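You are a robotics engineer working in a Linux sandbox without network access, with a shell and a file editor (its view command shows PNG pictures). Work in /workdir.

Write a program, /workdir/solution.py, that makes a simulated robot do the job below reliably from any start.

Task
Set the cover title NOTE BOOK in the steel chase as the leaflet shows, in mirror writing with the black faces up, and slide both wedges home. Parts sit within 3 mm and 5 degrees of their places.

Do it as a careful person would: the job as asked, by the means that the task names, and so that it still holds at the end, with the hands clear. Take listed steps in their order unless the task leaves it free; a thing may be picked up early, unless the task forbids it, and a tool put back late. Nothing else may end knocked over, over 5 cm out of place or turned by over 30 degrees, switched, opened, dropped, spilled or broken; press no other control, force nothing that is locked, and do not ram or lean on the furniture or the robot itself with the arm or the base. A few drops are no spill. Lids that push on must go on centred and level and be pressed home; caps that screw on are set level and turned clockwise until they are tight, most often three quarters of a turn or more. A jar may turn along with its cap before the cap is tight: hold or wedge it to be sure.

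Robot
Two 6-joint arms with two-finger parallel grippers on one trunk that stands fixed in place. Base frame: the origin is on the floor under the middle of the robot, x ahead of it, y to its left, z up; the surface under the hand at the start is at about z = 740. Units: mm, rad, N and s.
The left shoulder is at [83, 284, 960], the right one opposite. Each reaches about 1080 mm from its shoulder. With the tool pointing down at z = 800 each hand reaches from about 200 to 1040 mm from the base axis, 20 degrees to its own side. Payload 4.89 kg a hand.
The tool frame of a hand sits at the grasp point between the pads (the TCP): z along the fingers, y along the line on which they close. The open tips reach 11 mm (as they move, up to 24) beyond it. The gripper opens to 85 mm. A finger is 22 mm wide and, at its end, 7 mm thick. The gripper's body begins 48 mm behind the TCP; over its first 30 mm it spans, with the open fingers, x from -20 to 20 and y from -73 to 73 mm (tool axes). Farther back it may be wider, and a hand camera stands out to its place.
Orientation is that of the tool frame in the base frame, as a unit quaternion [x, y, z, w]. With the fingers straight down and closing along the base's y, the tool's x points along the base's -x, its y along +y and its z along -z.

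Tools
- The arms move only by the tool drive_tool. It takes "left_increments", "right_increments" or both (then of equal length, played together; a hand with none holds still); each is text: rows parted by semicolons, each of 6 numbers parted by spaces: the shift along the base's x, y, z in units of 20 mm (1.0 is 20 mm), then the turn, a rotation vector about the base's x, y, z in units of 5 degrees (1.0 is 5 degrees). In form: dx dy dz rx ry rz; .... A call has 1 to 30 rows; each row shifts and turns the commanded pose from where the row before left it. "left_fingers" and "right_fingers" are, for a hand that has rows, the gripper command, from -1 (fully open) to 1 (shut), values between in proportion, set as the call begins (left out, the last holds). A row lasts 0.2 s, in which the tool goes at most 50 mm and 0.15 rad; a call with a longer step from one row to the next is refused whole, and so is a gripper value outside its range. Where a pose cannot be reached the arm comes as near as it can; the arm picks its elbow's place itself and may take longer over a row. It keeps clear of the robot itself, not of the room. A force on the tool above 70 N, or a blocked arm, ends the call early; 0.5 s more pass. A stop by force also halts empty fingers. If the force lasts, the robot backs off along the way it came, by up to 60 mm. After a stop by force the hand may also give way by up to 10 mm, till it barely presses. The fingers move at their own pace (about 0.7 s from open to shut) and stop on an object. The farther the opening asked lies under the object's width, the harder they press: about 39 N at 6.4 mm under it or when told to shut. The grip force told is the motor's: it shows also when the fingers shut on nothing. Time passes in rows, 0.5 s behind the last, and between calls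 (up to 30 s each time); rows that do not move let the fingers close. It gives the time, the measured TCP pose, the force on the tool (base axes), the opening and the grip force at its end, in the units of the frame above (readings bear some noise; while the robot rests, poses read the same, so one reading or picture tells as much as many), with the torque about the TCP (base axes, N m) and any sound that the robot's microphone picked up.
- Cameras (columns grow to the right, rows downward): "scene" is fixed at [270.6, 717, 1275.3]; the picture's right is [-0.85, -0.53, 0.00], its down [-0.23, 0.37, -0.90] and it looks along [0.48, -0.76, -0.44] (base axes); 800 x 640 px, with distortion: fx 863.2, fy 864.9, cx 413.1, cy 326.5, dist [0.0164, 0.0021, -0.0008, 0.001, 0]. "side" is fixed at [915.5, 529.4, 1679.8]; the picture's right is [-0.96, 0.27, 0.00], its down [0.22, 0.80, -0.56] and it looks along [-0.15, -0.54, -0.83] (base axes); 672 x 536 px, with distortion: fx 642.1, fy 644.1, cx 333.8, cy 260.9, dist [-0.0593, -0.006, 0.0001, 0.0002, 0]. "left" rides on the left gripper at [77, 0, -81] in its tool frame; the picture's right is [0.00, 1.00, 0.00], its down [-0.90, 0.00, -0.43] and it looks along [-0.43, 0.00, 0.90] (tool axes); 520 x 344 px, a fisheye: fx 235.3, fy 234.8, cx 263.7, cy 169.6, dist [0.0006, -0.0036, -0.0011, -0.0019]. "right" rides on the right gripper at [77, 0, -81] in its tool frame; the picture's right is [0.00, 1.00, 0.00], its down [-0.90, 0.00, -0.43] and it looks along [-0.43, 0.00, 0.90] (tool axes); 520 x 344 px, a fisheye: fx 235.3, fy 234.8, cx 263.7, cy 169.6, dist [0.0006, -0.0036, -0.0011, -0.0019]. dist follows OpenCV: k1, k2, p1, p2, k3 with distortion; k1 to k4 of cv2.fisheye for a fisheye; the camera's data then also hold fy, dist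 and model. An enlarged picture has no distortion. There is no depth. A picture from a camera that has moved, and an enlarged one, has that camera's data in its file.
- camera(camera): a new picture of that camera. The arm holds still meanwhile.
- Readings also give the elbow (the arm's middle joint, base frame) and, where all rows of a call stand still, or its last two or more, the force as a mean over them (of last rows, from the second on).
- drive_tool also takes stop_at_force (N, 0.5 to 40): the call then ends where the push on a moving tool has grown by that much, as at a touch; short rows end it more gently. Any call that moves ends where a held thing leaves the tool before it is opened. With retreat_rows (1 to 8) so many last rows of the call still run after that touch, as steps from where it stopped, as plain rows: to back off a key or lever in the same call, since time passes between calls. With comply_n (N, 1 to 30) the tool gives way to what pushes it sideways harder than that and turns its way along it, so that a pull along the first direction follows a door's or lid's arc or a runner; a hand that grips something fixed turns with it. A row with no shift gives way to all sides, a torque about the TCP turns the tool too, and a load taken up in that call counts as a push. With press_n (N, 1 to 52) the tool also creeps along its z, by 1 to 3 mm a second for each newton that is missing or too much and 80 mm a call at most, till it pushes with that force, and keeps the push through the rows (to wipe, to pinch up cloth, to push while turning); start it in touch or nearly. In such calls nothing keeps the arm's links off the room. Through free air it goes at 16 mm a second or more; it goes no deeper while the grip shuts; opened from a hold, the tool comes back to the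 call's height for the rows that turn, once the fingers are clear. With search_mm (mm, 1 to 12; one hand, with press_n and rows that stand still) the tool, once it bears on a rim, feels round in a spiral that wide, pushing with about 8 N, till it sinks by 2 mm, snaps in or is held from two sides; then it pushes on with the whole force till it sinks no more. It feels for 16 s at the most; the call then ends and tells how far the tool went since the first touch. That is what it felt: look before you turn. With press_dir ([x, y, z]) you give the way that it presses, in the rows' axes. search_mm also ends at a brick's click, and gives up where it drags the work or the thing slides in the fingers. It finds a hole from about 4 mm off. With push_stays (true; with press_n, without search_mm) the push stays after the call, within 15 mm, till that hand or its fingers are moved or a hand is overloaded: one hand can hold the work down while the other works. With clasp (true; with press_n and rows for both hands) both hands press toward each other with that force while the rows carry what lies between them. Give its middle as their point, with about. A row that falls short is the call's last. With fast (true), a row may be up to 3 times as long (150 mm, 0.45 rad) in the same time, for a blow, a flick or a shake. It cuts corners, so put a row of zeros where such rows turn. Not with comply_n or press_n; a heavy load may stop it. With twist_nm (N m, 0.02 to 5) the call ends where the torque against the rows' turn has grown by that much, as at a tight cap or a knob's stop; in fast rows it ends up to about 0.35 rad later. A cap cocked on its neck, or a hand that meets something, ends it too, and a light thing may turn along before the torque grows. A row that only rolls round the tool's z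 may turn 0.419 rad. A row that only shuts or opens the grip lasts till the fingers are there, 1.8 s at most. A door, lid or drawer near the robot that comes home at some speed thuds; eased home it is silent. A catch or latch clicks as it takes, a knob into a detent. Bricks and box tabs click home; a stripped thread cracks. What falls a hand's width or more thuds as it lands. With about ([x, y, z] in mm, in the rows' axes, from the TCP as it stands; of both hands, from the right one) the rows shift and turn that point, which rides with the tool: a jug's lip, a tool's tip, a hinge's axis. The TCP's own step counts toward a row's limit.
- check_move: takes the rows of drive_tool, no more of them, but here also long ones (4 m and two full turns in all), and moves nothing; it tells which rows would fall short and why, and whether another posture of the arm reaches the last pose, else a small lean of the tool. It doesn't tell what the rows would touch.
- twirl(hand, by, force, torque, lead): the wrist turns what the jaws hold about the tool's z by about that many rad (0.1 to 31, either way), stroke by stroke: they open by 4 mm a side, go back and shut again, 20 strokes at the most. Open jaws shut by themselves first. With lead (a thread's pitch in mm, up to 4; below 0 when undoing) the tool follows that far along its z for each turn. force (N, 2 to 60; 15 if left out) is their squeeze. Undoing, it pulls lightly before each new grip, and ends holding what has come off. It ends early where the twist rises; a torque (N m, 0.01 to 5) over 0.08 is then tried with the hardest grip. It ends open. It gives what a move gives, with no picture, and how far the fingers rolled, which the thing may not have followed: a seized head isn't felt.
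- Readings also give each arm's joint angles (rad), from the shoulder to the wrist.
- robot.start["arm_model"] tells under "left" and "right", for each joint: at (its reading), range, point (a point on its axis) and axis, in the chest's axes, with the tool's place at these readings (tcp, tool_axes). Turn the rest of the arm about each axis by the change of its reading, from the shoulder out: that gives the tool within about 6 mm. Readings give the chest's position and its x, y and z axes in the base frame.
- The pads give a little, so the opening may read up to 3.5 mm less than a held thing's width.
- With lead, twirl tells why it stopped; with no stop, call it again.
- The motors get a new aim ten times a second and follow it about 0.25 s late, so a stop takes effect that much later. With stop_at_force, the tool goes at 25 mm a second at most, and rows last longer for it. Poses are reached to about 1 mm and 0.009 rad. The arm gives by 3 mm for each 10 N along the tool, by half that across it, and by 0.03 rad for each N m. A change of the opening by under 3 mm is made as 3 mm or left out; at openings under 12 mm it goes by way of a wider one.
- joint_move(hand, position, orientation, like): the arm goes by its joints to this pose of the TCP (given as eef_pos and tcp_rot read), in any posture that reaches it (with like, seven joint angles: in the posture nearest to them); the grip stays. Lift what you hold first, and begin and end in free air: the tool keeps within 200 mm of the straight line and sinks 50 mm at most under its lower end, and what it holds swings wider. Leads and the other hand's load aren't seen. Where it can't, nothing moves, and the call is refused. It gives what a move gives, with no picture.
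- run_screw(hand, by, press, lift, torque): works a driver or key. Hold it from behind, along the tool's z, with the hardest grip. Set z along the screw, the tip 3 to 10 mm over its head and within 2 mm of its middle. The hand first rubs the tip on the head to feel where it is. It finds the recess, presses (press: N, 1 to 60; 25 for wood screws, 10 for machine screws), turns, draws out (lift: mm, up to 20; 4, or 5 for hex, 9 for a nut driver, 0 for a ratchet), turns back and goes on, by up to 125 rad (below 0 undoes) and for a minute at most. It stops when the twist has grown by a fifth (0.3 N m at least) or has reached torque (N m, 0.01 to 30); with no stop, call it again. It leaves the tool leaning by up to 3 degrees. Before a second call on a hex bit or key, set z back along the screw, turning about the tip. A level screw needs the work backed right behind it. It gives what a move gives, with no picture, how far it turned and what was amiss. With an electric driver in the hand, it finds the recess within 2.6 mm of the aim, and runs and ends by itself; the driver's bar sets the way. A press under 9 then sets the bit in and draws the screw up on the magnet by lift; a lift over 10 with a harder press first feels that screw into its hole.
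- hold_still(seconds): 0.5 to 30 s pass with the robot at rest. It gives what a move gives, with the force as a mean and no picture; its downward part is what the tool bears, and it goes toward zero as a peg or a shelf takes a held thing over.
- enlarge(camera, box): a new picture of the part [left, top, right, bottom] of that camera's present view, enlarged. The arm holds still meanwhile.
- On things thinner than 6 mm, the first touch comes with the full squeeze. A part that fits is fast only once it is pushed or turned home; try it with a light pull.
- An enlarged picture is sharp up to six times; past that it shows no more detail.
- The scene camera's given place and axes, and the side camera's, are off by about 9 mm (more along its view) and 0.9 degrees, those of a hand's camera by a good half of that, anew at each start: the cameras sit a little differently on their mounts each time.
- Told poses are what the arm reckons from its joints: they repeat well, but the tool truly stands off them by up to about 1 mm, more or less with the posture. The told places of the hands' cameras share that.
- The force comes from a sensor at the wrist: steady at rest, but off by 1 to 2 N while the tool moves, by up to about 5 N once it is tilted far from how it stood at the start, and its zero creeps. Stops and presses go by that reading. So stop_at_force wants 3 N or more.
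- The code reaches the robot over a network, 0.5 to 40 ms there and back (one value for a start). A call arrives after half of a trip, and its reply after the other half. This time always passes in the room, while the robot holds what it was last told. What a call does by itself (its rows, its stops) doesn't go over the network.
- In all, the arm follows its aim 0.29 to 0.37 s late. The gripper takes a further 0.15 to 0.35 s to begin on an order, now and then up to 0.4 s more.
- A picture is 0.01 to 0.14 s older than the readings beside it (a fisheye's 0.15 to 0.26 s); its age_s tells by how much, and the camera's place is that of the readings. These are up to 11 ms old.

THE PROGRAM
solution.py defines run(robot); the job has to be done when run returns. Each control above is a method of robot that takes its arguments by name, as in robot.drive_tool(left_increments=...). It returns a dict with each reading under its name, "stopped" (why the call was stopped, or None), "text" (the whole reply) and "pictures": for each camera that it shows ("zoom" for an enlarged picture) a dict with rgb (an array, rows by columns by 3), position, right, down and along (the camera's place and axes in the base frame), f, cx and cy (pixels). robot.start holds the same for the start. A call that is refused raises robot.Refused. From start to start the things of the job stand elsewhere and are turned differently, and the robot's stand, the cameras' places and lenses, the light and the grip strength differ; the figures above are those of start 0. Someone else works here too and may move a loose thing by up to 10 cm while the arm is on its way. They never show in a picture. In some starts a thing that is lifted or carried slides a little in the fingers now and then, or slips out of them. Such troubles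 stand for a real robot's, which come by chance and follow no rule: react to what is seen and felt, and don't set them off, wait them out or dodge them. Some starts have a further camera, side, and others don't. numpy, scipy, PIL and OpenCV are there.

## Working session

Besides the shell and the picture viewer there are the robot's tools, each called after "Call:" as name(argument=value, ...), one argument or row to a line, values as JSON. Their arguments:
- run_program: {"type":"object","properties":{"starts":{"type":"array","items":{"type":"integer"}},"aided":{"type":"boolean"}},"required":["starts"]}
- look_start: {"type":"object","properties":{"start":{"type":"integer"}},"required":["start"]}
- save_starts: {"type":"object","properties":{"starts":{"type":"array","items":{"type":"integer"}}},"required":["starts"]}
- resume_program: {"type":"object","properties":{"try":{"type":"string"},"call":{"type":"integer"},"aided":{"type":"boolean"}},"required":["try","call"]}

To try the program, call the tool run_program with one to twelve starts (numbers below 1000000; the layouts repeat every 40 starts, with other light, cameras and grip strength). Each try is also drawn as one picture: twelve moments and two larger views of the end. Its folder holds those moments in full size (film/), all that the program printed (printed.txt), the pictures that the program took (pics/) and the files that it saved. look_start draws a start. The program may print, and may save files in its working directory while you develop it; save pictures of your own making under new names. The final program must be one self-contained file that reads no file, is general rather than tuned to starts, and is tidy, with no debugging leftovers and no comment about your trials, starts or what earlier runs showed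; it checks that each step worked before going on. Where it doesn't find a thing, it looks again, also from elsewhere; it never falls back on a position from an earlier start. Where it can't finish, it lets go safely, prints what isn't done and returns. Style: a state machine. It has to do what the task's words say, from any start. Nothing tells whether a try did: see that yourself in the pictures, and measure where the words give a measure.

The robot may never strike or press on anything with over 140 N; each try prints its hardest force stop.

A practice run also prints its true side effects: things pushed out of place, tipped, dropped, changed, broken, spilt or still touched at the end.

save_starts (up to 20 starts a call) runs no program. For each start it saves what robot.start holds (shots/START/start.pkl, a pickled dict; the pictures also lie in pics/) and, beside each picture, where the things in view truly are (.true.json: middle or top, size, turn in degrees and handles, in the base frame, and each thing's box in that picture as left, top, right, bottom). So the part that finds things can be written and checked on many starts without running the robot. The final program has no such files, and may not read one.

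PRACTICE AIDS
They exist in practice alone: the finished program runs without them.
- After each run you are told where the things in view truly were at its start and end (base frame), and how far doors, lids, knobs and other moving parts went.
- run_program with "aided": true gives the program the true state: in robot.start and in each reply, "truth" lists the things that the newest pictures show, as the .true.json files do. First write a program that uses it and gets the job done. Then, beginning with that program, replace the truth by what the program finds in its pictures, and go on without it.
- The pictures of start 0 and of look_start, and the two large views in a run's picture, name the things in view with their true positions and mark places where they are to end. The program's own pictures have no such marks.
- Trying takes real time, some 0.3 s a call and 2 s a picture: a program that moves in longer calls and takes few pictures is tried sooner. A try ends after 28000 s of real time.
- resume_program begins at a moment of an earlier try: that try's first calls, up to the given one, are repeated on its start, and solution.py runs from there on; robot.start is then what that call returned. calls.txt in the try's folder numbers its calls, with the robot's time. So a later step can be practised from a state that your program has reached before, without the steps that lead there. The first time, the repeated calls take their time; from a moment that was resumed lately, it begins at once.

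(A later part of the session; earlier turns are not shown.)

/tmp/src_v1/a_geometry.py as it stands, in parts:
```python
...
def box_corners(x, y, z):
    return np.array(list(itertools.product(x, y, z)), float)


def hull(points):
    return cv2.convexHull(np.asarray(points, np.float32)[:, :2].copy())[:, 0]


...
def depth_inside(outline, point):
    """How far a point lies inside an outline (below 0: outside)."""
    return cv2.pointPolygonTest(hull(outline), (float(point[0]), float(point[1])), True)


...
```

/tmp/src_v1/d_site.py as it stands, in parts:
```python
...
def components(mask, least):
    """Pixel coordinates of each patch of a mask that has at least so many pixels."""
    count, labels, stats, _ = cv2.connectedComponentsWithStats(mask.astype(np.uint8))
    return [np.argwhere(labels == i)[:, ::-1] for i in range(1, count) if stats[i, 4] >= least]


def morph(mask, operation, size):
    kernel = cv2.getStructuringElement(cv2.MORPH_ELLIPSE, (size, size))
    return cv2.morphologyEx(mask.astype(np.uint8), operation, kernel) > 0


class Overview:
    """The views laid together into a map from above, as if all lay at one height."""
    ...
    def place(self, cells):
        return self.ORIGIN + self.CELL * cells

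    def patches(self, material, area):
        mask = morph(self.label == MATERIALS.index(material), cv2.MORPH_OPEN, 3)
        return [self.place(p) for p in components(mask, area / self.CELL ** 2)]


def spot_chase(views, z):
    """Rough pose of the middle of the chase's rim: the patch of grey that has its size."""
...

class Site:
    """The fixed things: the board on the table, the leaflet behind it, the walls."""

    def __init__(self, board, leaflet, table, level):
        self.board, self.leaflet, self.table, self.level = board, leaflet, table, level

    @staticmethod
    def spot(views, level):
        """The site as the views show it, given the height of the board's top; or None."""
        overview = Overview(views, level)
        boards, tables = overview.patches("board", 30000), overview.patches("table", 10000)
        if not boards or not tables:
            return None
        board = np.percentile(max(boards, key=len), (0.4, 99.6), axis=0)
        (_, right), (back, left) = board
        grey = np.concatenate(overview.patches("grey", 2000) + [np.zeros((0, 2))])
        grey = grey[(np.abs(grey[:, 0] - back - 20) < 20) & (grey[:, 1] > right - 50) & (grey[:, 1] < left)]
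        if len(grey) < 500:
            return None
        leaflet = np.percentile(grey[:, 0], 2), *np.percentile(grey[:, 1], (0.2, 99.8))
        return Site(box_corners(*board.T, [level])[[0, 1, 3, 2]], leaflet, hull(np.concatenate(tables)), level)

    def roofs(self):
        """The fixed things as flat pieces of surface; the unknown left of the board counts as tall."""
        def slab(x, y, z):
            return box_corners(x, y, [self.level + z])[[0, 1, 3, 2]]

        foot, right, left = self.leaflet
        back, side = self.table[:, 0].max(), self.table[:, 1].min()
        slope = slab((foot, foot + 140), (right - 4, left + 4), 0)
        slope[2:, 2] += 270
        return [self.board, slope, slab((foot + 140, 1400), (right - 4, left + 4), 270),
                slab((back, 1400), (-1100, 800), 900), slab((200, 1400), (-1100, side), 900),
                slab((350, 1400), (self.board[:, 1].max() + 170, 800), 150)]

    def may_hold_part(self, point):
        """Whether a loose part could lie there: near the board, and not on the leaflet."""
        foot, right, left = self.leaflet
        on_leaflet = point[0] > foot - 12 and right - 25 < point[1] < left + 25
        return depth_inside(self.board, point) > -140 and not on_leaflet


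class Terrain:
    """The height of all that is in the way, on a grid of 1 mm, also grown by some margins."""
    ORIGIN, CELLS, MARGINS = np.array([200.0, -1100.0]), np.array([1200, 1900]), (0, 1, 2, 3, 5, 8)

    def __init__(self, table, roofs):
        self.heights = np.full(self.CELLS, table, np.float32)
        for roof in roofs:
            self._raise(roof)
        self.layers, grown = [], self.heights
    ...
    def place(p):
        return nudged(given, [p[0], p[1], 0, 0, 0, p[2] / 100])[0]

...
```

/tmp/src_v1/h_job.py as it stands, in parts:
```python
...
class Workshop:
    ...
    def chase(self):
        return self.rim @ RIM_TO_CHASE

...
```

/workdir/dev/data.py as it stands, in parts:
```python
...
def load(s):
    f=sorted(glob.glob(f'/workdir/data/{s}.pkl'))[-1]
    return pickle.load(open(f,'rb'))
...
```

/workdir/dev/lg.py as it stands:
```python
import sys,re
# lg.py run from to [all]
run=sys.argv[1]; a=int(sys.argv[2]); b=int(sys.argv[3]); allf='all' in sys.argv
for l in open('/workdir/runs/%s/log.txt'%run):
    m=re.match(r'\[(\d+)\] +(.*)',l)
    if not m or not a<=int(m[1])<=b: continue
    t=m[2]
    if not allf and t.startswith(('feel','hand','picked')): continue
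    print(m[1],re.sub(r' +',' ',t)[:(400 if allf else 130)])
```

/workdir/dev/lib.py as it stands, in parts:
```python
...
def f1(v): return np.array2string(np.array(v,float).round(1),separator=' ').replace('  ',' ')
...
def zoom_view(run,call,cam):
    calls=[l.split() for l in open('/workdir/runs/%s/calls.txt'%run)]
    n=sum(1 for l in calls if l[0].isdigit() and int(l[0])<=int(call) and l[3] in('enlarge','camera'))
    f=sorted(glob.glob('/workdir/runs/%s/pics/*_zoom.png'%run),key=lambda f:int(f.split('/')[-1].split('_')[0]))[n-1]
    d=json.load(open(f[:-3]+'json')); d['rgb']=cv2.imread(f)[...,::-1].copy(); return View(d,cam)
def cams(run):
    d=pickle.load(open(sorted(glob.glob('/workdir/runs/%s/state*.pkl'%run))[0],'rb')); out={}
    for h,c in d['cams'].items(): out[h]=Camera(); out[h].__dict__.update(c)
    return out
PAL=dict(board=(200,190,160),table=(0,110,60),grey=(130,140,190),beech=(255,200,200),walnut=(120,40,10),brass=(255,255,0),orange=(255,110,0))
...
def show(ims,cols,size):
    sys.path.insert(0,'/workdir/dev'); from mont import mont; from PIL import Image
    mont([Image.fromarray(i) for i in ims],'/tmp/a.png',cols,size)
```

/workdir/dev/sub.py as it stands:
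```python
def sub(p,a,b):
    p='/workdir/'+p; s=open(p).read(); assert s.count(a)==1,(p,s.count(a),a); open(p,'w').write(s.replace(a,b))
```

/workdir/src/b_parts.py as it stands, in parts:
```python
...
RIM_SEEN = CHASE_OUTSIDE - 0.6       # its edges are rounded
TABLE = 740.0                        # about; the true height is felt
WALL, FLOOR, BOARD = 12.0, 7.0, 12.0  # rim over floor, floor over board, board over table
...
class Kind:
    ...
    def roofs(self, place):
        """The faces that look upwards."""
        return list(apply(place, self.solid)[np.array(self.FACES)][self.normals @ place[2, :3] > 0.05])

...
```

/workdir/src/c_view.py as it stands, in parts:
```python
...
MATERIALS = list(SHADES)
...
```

View /workdir/start0/pics/000_side.png

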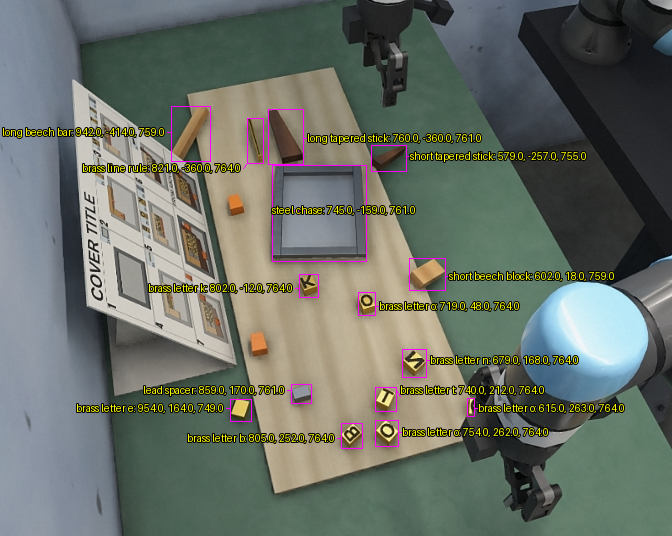

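```bash
cd /workdir && ls runs/013_start16 | head -30; head -30 runs/013_start16/calls.txt | cut -c1-150; grep -h survey runs/013_start*/log.txt | cut -c1-200 | awk '!s[$3]++'; cat dev/mont.py; ls shots | head -50; ls shots/0 shots/0/pics
```

```text
066_calib.pkl
070_rec.pkl
074_rec.pkl
080_hand.pkl
093_check.pkl
097_rec.pkl
103_hand.pkl
1086_rec.pkl
116_check.pkl
206_rec.pkl
208_rec.pkl
361_rec.pkl
367_hand.pkl
369_hand.pkl
371_hand.pkl
379_rec.pkl
385_hand.pkl
398_check.pkl
402_rec.pkl
407_rec.pkl
413_rec.pkl
415_rec.pkl
417_rec.pkl
434_rec.pkl
440_rec.pkl
462_rec.pkl
464_rec.pkl
466_rec.pkl
472_rec.pkl
488_rec.pkl
1 2.6 s drive_tool
2 4.3 s drive_tool
3 6.3 s drive_tool
4 6.3 s enlarge
5 8.1 s drive_tool
6 8.1 s enlarge
7 10.8 s drive_tool
8 14.0 s drive_tool
9 14.0 s enlarge
10 15.8 s drive_tool
11 15.8 s enlarge
12 17.9 s drive_tool
13 17.9 s enlarge
14 19.7 s drive_tool
15 19.7 s enlarge
16 21.7 s drive_tool
17 21.8 s enlarge
18 23.6 s drive_tool
19 23.6 s enlarge
20 27.0 s drive_tool
21 28.6 s drive_tool
22 28.6 s enlarge
23 30.4 s drive_tool
24 30.4 s enlarge
25 32.7 s drive_tool
26 36.3 s drive_tool
27 36.3 s enlarge
28 38.1 s drive_tool
29 38.1 s enlarge
30 40.1 s drive_tool
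[47] survey [ 610. -538. 932. 298.] [ 940. -334.  56.] level 752.1 [('or', 886, -211, 821), ('or', 904, 72, 896), ('br', 754, 261, 728), ('br', 740, 211, 694), ('br', 719, 49, 715), ('br', 616, 262, 7
import sys
from PIL import Image, ImageDraw
def mont(fs,out,cols=3,size=None,label=True):
    ims=[Image.open(f).convert('RGB') if isinstance(f,str) else f for f in fs]
    if size: ims=[im.resize((size,int(im.height*size/im.width)),Image.LANCZOS) for im in ims]
    w=max(i.width for i in ims);h=max(i.height for i in ims)
    rows=(len(ims)+cols-1)//cols
    W=Image.new('RGB',(w*cols,h*rows))
    for i,im in enumerate(ims):
        W.paste(im,((i%cols)*w,(i//cols)*h))
        if label and isinstance(fs[i],str): ImageDraw.Draw(W).text(((i%cols)*w+3,(i//cols)*h+3),fs[i][-34:],fill=(255,255,0))
    W.save(out)
if __name__=='__main__':
    mont(sys.argv[4:],sys.argv[1],int(sys.argv[2]),int(sys.argv[3]) or None)
0
1
10
11
12
13
14
15
16
17
18
19
2
20
21
22
23
24
25
26
27
28
29
3
30
31
32
33
34
35
36
37
38
39
4
5
6
7
8
9
shots/0:
pics
start.pkl

shots/0/pics:
000_left.json
000_left.png
000_left.true.json
000_right.json
000_right.png
000_right.true.json
000_scene.json
000_scene.png
000_scene.true.json
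000_side.json
000_side.png
000_side.true.json
```

```bash
cd /workdir && export OMP_NUM_THREADS=1 OPENBLAS_NUM_THREADS=1 && cat > dev/t_over.py <<'EOF'
exec(open('/workdir/dev/lib.py').read())
def survey_views(run):
    C=cams(run); calls=[l.split() for l in open('/workdir/runs/%s/calls.txt'%run)]
    en=[int(l[0]) for l in calls if l[0].isdigit() and l[3]=='enlarge'][:8]
    return [zoom_view(run,c,C['left' if i<2 else 'right']) for i,c in enumerate(en)]
if __name__=='__main__':
    ims=[]
    for run in sys.argv[1:]:
        V=survey_views(run); o=Overview(V,752)
        im=np.zeros(o.label.shape+(3,),np.uint8)
        for i,m in enumerate(MATERIALS[:3]): im[o.label==i]=PAL[m]
        s=Site.spot(V,752)
        if s:
            for r in s.roofs()[:2]: cv2.polylines(im,[((r[:,:2]-o.ORIGIN)/2).astype(np.int32)],True,(255,0,0),1)
            print(run,f1(s.board[[0,2],:2].ravel()),f1(np.ptp(s.board,axis=0)),f1(s.leaflet))
        ims.append(np.ascontiguousarray(im.transpose(1,0,2)[::-1,::-1]))
    show(ims,2,750)
EOF
python3 dev/t_over.py 012_start8 013_start0 013_start16 013_start25 013_start27 013_start29
```

```text
012_start8 [ 560. -488. 882. 348.] [322. 836.  0.] [ 892. -282.  140.4]
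013_start0 [ 610. -538. 932. 298.] [322. 836.  0.] [ 940. -334.  56.]
013_start25 [ 512. -488. 832. 348.] [320. 836.  0.] [ 846. -278. 142.]
013_start27 [ 510. -590. 832. 248.] [322. 838.  0.] [ 844. -382. -34.]
013_start29 [ 562. -638. 882. 200.] [320. 838.  0.] [ 892. -428. -10.]
```

View /tmp/a.png

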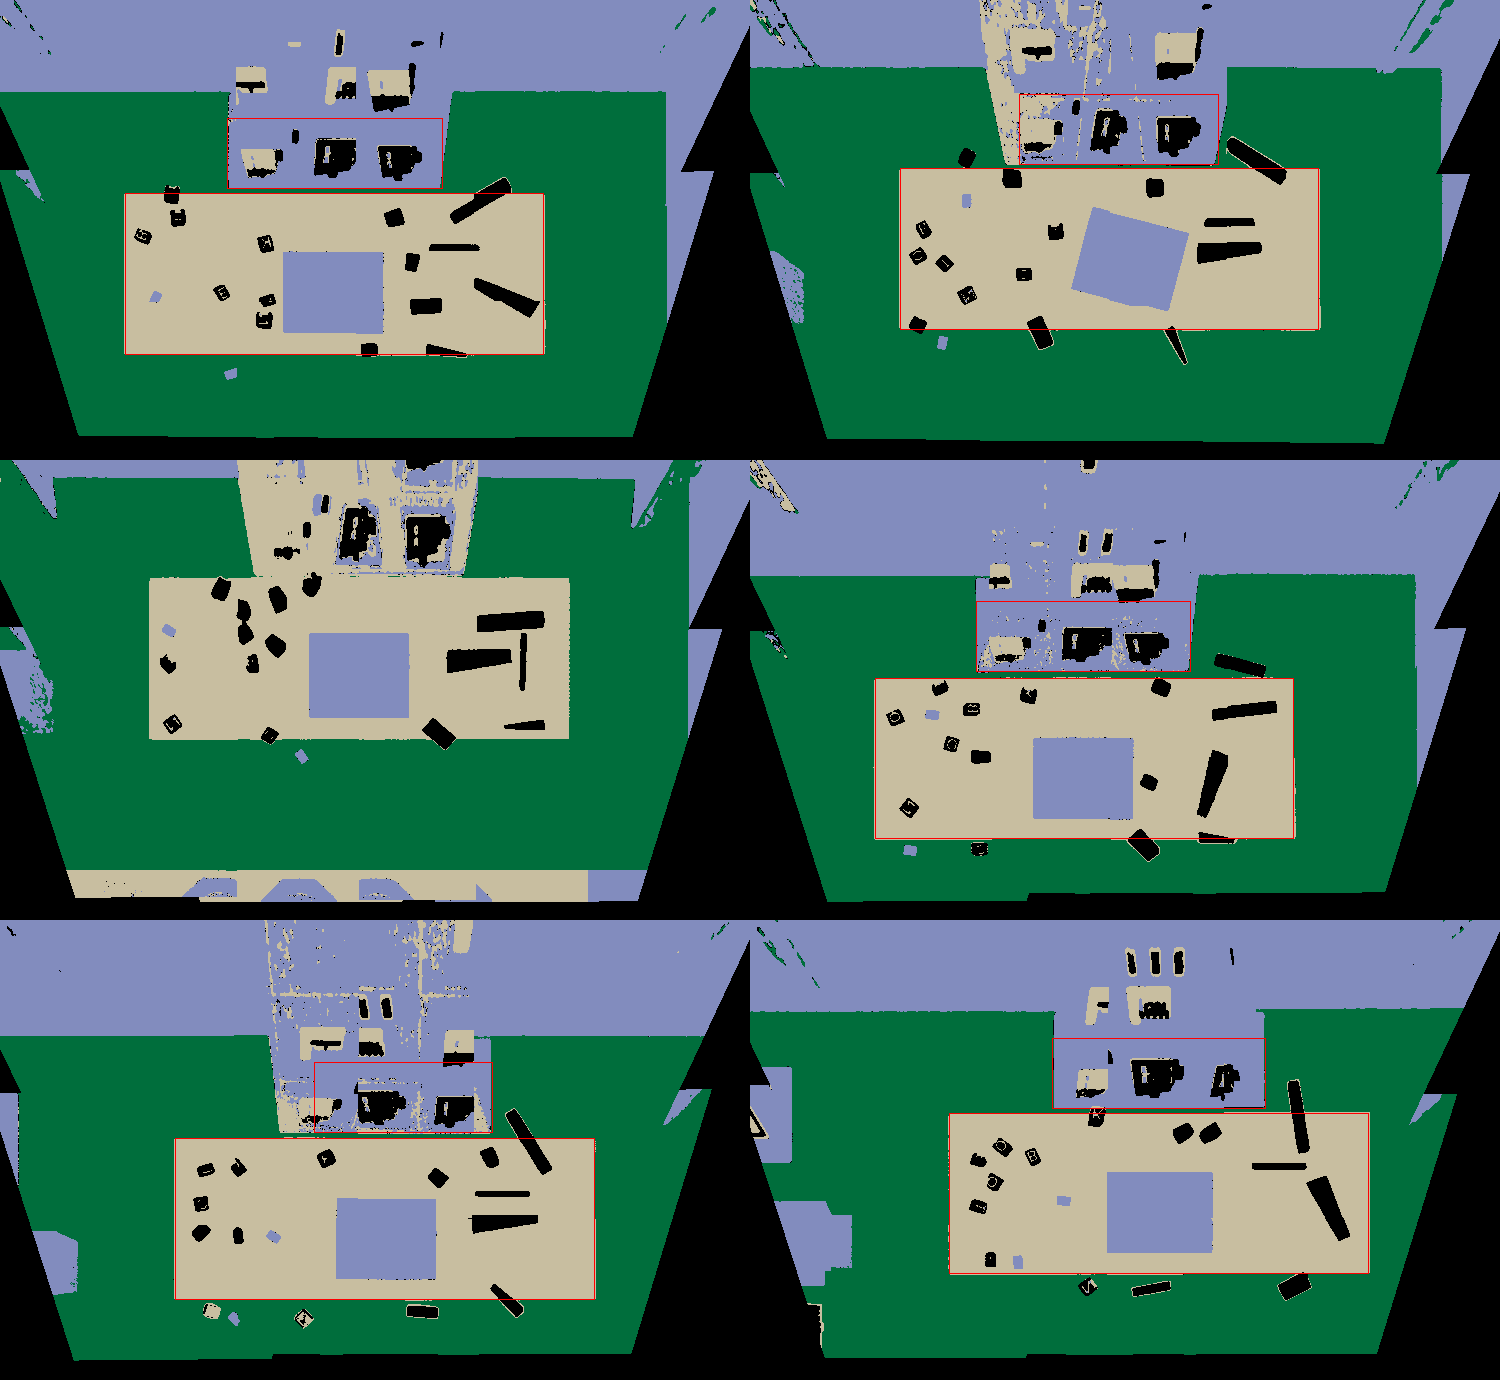

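```bash
cd /workdir && for r in 012_start8 013_start25 013_start5 013_start27 013_start29 013_start0; do echo == $r; grep -n "TROUBLE" runs/$r/log.txt | head -12 | cut -c1-110; done; python3 dev/lg.py 012_start8 0 140 all | cut -c1-140 | head -60
```

```text
== 012_start8
24:[79] TROUBLE in carry : the part slipped out of the fingers
99:[218] TROUBLE in pick : the fingers did not close on the part
242:[458] TROUBLE in carry : the part slipped out of the fingers
259:[487] TROUBLE in carry : the part slipped out of the fingers
328:[594] TROUBLE in pick : the part slipped out of the fingers
== 013_start25
11:[55] TROUBLE in carry : the part slipped out of the fingers
34:[96] TROUBLE in lower : the part slipped out of the fingers
90:[198] TROUBLE in carry : the part slipped out of the fingers
104:[235] TROUBLE in pick : the fingers did not close on the part
== 013_start5
72:[170] TROUBLE in pick : the fingers did not close on the part
== 013_start27
600:[802] TROUBLE in pick : the part slipped out of the fingers
778:[1081] TROUBLE in pick : the part slipped out of the fingers
902:[1276] TROUBLE in pick : the part slipped out of the fingers
936:[1331] TROUBLE in pick : the part slipped out of the fingers
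1024:[1470] TROUBLE in pick : the part slipped out of the fingers
1040:[1497] TROUBLE in pick : the part slipped out of the fingers
1191:[1734] TROUBLE in pick : the part slipped out of the fingers
1216:[1775] TROUBLE in pick : the part slipped out of the fingers
1484:[2194] TROUBLE in pick : the part slipped out of the fingers
== 013_start29
== 013_start0
22:[79] TROUBLE in pick : the fingers did not close on the part
21 feel 4 touch left 16.2 of 64.8
47 calib ('[681. -69.5 772.2]', np.float64(-90.05)) [ 4.2 -0.3 3.3] [ 0.1 -0.2 -0.3] [([681.0, -70.0, 761.0], -90.0)]
47 calib ('[681.1 -69.5 772.2]', np.float64(-90.12)) [-2. 0. 2.3] [-0.2 -0.6 0.3] [([681.0, -70.0, 761.0], -90.0)]
47 survey [ 560. -488. 882. 348.] [ 892. -282. 142.] level 753.2 [('or', 743, -225, 646), ('or', 827, -191, 787), ('br', 568, -142, 764), ('
47 CHOOSE 0 bar [ 860.5 -362.3 765.2]
51 rec 2 r bar r0.82 [ 861.7 -362. 762.2] yaw 120 face 1 tilt 0 low 753.2 | T bar d[0.7 0. 1.2] yaw+0.1 tilt 0
51 plan right face None merit 2.66 w 20.0 open 34 lean 0 tip [ 0. 0. -3.7]
53 feel 6 free left -0.5 of 32.1
55 picked 20.0
57 hand r0.74 [-1.1 0.2 1.8] [-0. -1. 0.1] | T bar d[ 0.2 1.9 -0.2] yaw+0.4 tilt 0
57 hand r0.78 [-0.9 0.1 4.9] [ 0. -4.3 -0.1] | T bar d[ 0.3 1.7 -3.2] yaw+0.6 tilt 0
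59 feel 4 touch left 8.2 of 47.0
61 feel 5 free left 1.6 of 10.0
66 feel 5 free left -0.7 of 33.5
67 feel 6 touch left 3.0 of 24.9
68 push bar v True
70 at bar r0.98 [-0.1 0.2] 0.1deg | T bar d[ 0.1 -0.2 1.2] yaw-0.0 tilt 0
70 CHOOSE 1 block [ 655. -252.2 765.2]
74 rec 2 r block r0.87 [ 657.2 -251.4 762.2] yaw 3 face 1 tilt 0 low 753.2 | T block d[0.2 0.6 1.2] yaw+0.3 tilt 0
74 plan right face None merit 2.54 w 58.0 open 72 lean 0 tip [ 2.7 0. -3.7]
76 feel 6 free left -0.2 of 31.5
78 picked 58.0
79 STOP stopped in row 10 (right hand): the held thing left the tool; the commanded pose is now the measured one
79 TROUBLE in carry : the part slipped out of the fingers
84 search
84 CHOOSE 1 block [ 670.3 -138.7 765.2]
88 rec 2 r block r0.79 [ 667.8 -134.2 777.1] yaw 143 face 0 tilt 165 low 760.2 | T block d[0.8 0.8 2.1] yaw+0.2 tilt 14
88 plan right face None merit 2.37 w 58.0 open 72 lean 15 tip [-5.4 0. 3.7]
90 feel 6 free left -0.4 of 45.5
92 picked 58.0
94 hand r0.75 [-2.8 0.1 2. ] [-0. -0.8 0. ] | T block d[-0.2 3.1 -0. ] yaw+0.2 tilt 1
94 hand r0.76 [-3. 0.1 2.4] [-0. -3.3 0.2] | T block d[-0.2 3.3 -0.4] yaw-0.0 tilt 1
96 feel 4 touch left 10.0 of 46.3
98 feel 5 touch left 3.6 of 10.0
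103 feel 5 free left -0.3 of 33.8
104 feel 6 touch left 2.9 of 24.9
105 push block v True
107 at block r0.94 [0.1 0.8] 0.2deg | T block d[-0.5 1.1 1.2] yaw+0.1 tilt 0
107 CHOOSE 2 spacer [521.6 139.8 765.2]
111 rec 2 r spacer r0.94 [522.3 138.5 750.7] yaw -163 face 0 tilt 180 low 741.2 | T spacer d[0.3 0.5 1.7] yaw+0.1 tilt 0
111 plan right face None merit 2.48 w 25.0 open 39 lean 0 tip [-5.4 0. 5.8]
113 feel 6 free left -0.3 of 44.8
115 picked 25.2
117 hand r0.80 [-1.9 0.4 -2.9] [-0. -8.4 0.7] | T spacer d[-0.3 1.4 3.5] yaw-0.6 tilt 0
117 hand r0.83 [-6.4 0.2 0.5] [ 0.1 -16.1 -0.6] | T spacer d[-0.1 5.9 0.1] yaw+0.8 tilt 0
119 feel 4 touch left 8.9 of 47.0
121 feel 5 touch left 3.4 of 10.0
126 feel 5 free left -0.4 of 33.6
127 feel 6 touch left 3.6 of 24.4
128 push spacer v True
130 at spacer r0.98 [-0.2 -0. ] -0.3deg | T spacer d[0.7 1.1 1.7] yaw-0.4 tilt 0
130 CHOOSE 3 E [ 568.1 -142.8 765.2]
134 rec 2 r O r0.94 [ 569.6 -143.9 763.7] yaw 3 face 1 tilt 0 low 753.2 | T o d[0.6 0.1 0.7] yaw-0.5 tilt 0
134 CHOOSE 3 E [775.3 65.9 765.2]
139 rec 2 l K r0.91 [777.4 64.6 763.7] yaw -76 face 1 tilt 0 low 753.2 | T k d[0.4 0.6 0.7] yaw-0.3 tilt 0
139 CHOOSE 3 E [684.1 158.5 765.2]
```

```bash
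cd /workdir && export OMP_NUM_THREADS=1 && grep -n "at spacer" runs/012_start8/log.txt runs/013_start5/log.txt runs/013_start25/log.txt runs/013_start29/log.txt runs/013_start0/log.txt runs/013_start16/log.txt| awk -F: '!s[$1]++' | cut -c1-90; ls runs/013_start*/*_check.pkl | awk -F/ '{c[$2]++; if(c[$2]==3) print}'; python3 - <<'EOF'
exec(open('/workdir/dev/lib.py').read())
ims=[]
for run in ('012_start8','013_start5','013_start25','013_start29','013_start0','013_start16'):
    for f in sorted(glob.glob('runs/%s/*_check.pkl'%run)):
        v,rim,pl,T=pickle.load(open(f,'rb'))
        if pl[2][1] is not None: ims.append(v['rgb']); break
show(ims,3,450)
EOF
```

```text
runs/012_start8/log.txt:51:[130]    at spacer r0.98 [-0.2 -0. ] -0.3deg | T spacer d[0.7 1
runs/013_start5/log.txt:46:[120]    at spacer r0.95 [-0.1 -0.4] 1.0deg | T spacer d[-0.2 0
runs/013_start25/log.txt:73:[166]    at spacer r0.96 [-0.2 0.1] -0.7deg | T spacer d[0.8 1
runs/013_start29/log.txt:42:[116]    at spacer r0.94 [-0.3 17.8] 0.8deg | T spacer d[0.1 0
runs/013_start0/log.txt:58:[147]    at spacer r0.97 [-0.1 0.2] -0.7deg | T spacer d[-0.1 -
runs/013_start16/log.txt:125:[398]    at spacer r0.98 [0.3 0.3] -1.2deg | T spacer d[0.5 0
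runs/013_start0/147_check.pkl
runs/013_start16/398_check.pkl
runs/013_start25/166_check.pkl
runs/013_start27/081_check.pkl
runs/013_start29/116_check.pkl
runs/013_start5/120_check.pkl
```

View /tmp/a.png

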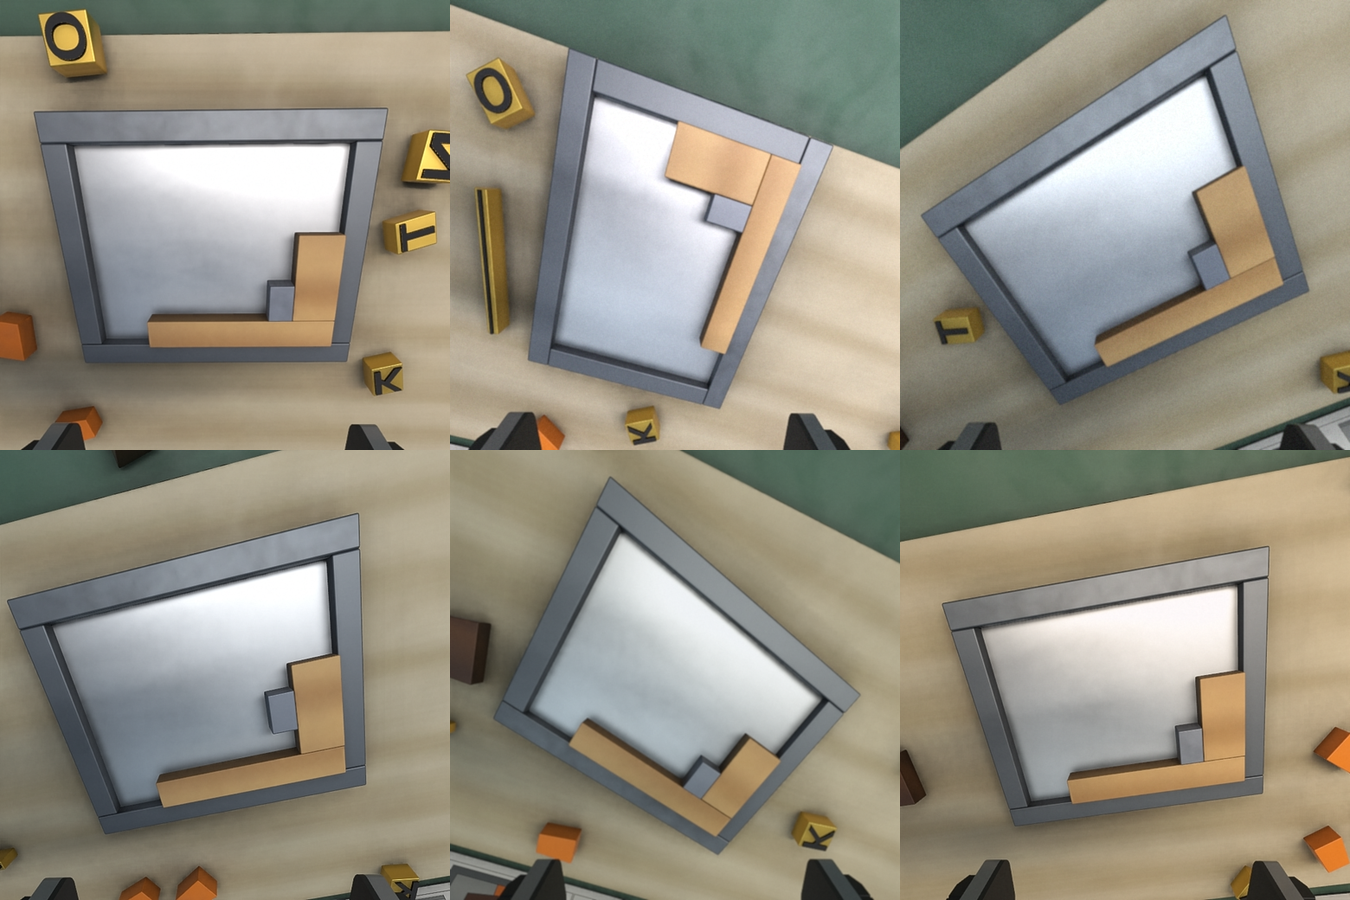

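```bash
cd /workdir && python3 dev/lg.py 013_start29 95 130 all | cut -c1-150; grep -c "at .* r0" runs/013_start{0,5,29}/log.txt; grep -h "feel 5 touch" runs/013_start{0,5,29}/log.txt runs/012_start8/log.txt | awk '$8>25' | head
```

```text
97 rec 2 r spacer r0.90 [707.7 -26.5 762.7] yaw -5 face 1 tilt 0 low 753.2 | T spacer d[0.7 0.5 1.7] yaw+0.1 tilt 0
97 plan right face None merit 2.54 w 25.0 open 39 lean 0 tip [-5.4 0. -5.8]
99 feel 6 free left 0.3 of 32.2
101 picked 25.2
104 hand r0.75 [-2.8 0.2 1.4] [ 0. -2.1 -0.8] | T spacer d[-0.3 -2.2 -0.5] yaw+1.0 tilt 1
104 hand r0.74 [-4.2 0.3 2.8] [-0. -3.6 -0.6] | T spacer d[-0.1 -3.6 -1.9] yaw+0.8 tilt 1
106 feel 4 touch left 8.8 of 47.1
108 feel 5 touch left 2.7 of 10.0
113 feel 5 touch left 3.2 of 33.9
114 push spacer v False
116 at spacer r0.94 [-0.3 17.8] 0.8deg | T spacer d[0.1 0.3 1.7] yaw+0.9 tilt 0
118 feel 5 free left -0.3 of 33.0
119 feel 6 touch left 3.7 of 24.2
120 push spacer v True
122 at spacer r0.99 [ 0.8 -0.3] -0.3deg | T spacer d[1.2 0.3 1.7] yaw-0.2 tilt 0
122 CHOOSE 3 E [535.4 -73.8 765.2]
126 rec 2 r N r0.93 [535.6 -75.6 751.7] yaw 127 face 1 tilt 0 low 741.2 | T n d[0.6 0.4 0.7] yaw+0.4 tilt 0
126 CHOOSE 3 E [808. 88.9 765.2]
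runs/013_start0/log.txt:45
runs/013_start5/log.txt:41
runs/013_start29/log.txt:21
[113]    feel 5 touch left 3.2 of 33.9
```

```bash
cd /workdir && export OMP_NUM_THREADS=1 OPENBLAS_NUM_THREADS=1 && python3 - <<'EOF'
import sys,re; sys.path.insert(0,'dev')
from sub import sub
s=open('src/d_site.py').read()
a=s.index('class Site:'); b=s.index('class Terrain:')
s=s[:a]+'''class Site:
    """The fixed things: the board on the table, the leaflet that leans behind its middle, the walls."""

    def __init__(self, board, table):
        self.board, self.table = board, table
        (_, right, level), (back, left, _) = board.min(axis=0), board.max(axis=0)
        self.foot = back + 8
        self.leaflet = box_corners((self.foot, self.foot + 140), (right + left) / 2 + np.array([-216, 216]),
                                   [level])[[0, 1, 3, 2]]
        self.leaflet[2:, 2] += 270

    @staticmethod
    def spot(views, level, chase):
        """The site as the views show it, or None. The board is what the green of the table frames around the chase."""
        overview = Overview(views, level)
        tables, green = overview.patches("table", 10000), overview.mask("table")
        green[[0, -1]] = green[:, [0, -1]] = True
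        column, row = ((chase[:2] - overview.ORIGIN) / overview.CELL).astype(int)

        def ends(lines, index):
            return index - lines[:, index::-1].argmax(axis=1), index + lines[:, index:].argmax(axis=1)

        right, left = np.median(ends(green.T[column - 30:column + 30], row), axis=1).astype(int)
        if not tables or abs((left - right) * overview.CELL - BOARD_SIZE[1]) > 40:
            return None
        fronts, backs = ends(green[right:left], column)
        board = overview.place(np.array([(np.median(fronts), right), (np.percentile(backs, 25), left)]))
        if abs(np.ptp(board[:, 0]) - BOARD_SIZE[0]) > 25:
            return None
        return Site(box_corners(*board.T, [level])[[0, 1, 3, 2]], hull(np.concatenate(tables)))

    def roofs(self):
        """The fixed things as flat pieces of surface; the unknown left of the board counts as tall."""
        def slab(x, y, z):
            return box_corners(x, y, [self.board[0, 2] + z])[[0, 1, 3, 2]]

        back, side = self.table[:, 0].max(), self.table[:, 1].min()
        return [self.board, self.leaflet, slab((self.leaflet[2, 0], 1400), self.leaflet[:2, 1], 270),
                slab((back, 1400), (-1100, 800), 900), slab((200, 1400), (-1100, side), 900),
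                slab((350, 1400), (self.board[:, 1].max() + 170, 800), 150)]

    def may_hold_part(self, point, eye):
        """Whether a loose part could lie at a point seen from there: near the board, and not behind the leaflet."""
        sight = point + np.linspace(0, 1, 60)[:, None] * (eye - point)
        (foot, right, level), (back, left, top) = self.leaflet[0], self.leaflet[2]
        behind = (sight[:, 0] > foot) & (sight[:, 1] > right - 8) & (sight[:, 1] < left + 8) \\
            & (sight[:, 2] - level < np.minimum((sight[:, 0] - foot) / (back - foot), 1) * (top - level) + 15)
        return depth_inside(self.board, point) > -150 and not behind.any()


'''+s[b:]
open('src/d_site.py','w').write(s)
sub('src/d_site.py','''    def patches(self, material, area):
        mask = morph(self.label == MATERIALS.index(material), cv2.MORPH_OPEN, 3)
        return [self.place(p) for p in components(mask, area / self.CELL ** 2)]
''','''    def mask(self, material):
        return morph(self.label == MATERIALS.index(material), cv2.MORPH_OPEN, 3)

    def patches(self, material, area):
        return [self.place(p) for p in components(self.mask(material), area / self.CELL ** 2)]
''')
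sub('src/b_parts.py','''TABLE = 740.0 ''','''BOARD_SIZE = (322.0, 838.0)
TABLE = 740.0 ''')
sub('dev/t_over.py','s=Site.spot(V,752)','s=Site.spot(V,752,spot_chase(V,771)[:3,3])')
sub('dev/t_over.py','f1(s.leaflet)','f1(s.leaflet[:2].ravel())')
EOF
python3 dev/t_over.py 012_start8 013_start0 013_start16 013_start25 013_start27 013_start29 013_start5; python3 - <<'EOF'
import json,glob,numpy as np
# parts' extents relative to leaflet: which lie behind the board's back edge
import pickle
print(json.load(open('/workdir/shots/16/pics/000_scene.true.json'))[:1] if 0 else '')
EOF
```

```text
012_start8 [ 558. -492. 884. 352.] [326. 844.  0.] [ 892. -286. 752. 892. 146. 752.]
013_start0 [ 608. -542. 934. 302.] [326. 844.  0.] [ 942. -336. 752. 942.  96. 752.]
013_start16 [ 710. -540. 1034. 302.] [324. 842.  0.] [1042. -335. 752. 1042.  97. 752.]
013_start25 [ 508. -492. 832. 352.] [324. 844.  0.] [ 840. -286. 752. 840. 146. 752.]
013_start27 [ 508. -594. 834. 252.] [326. 846.  0.] [ 842. -387. 752. 842.  45. 752.]
013_start29 [ 558. -642. 884. 202.] [326. 844.  0.] [ 892. -436. 752. 892.  -4. 752.]
013_start5 [ 558. -644. 882. 204.] [324. 848.  0.] [ 890. -436. 752. 890.  -4. 752.]
```

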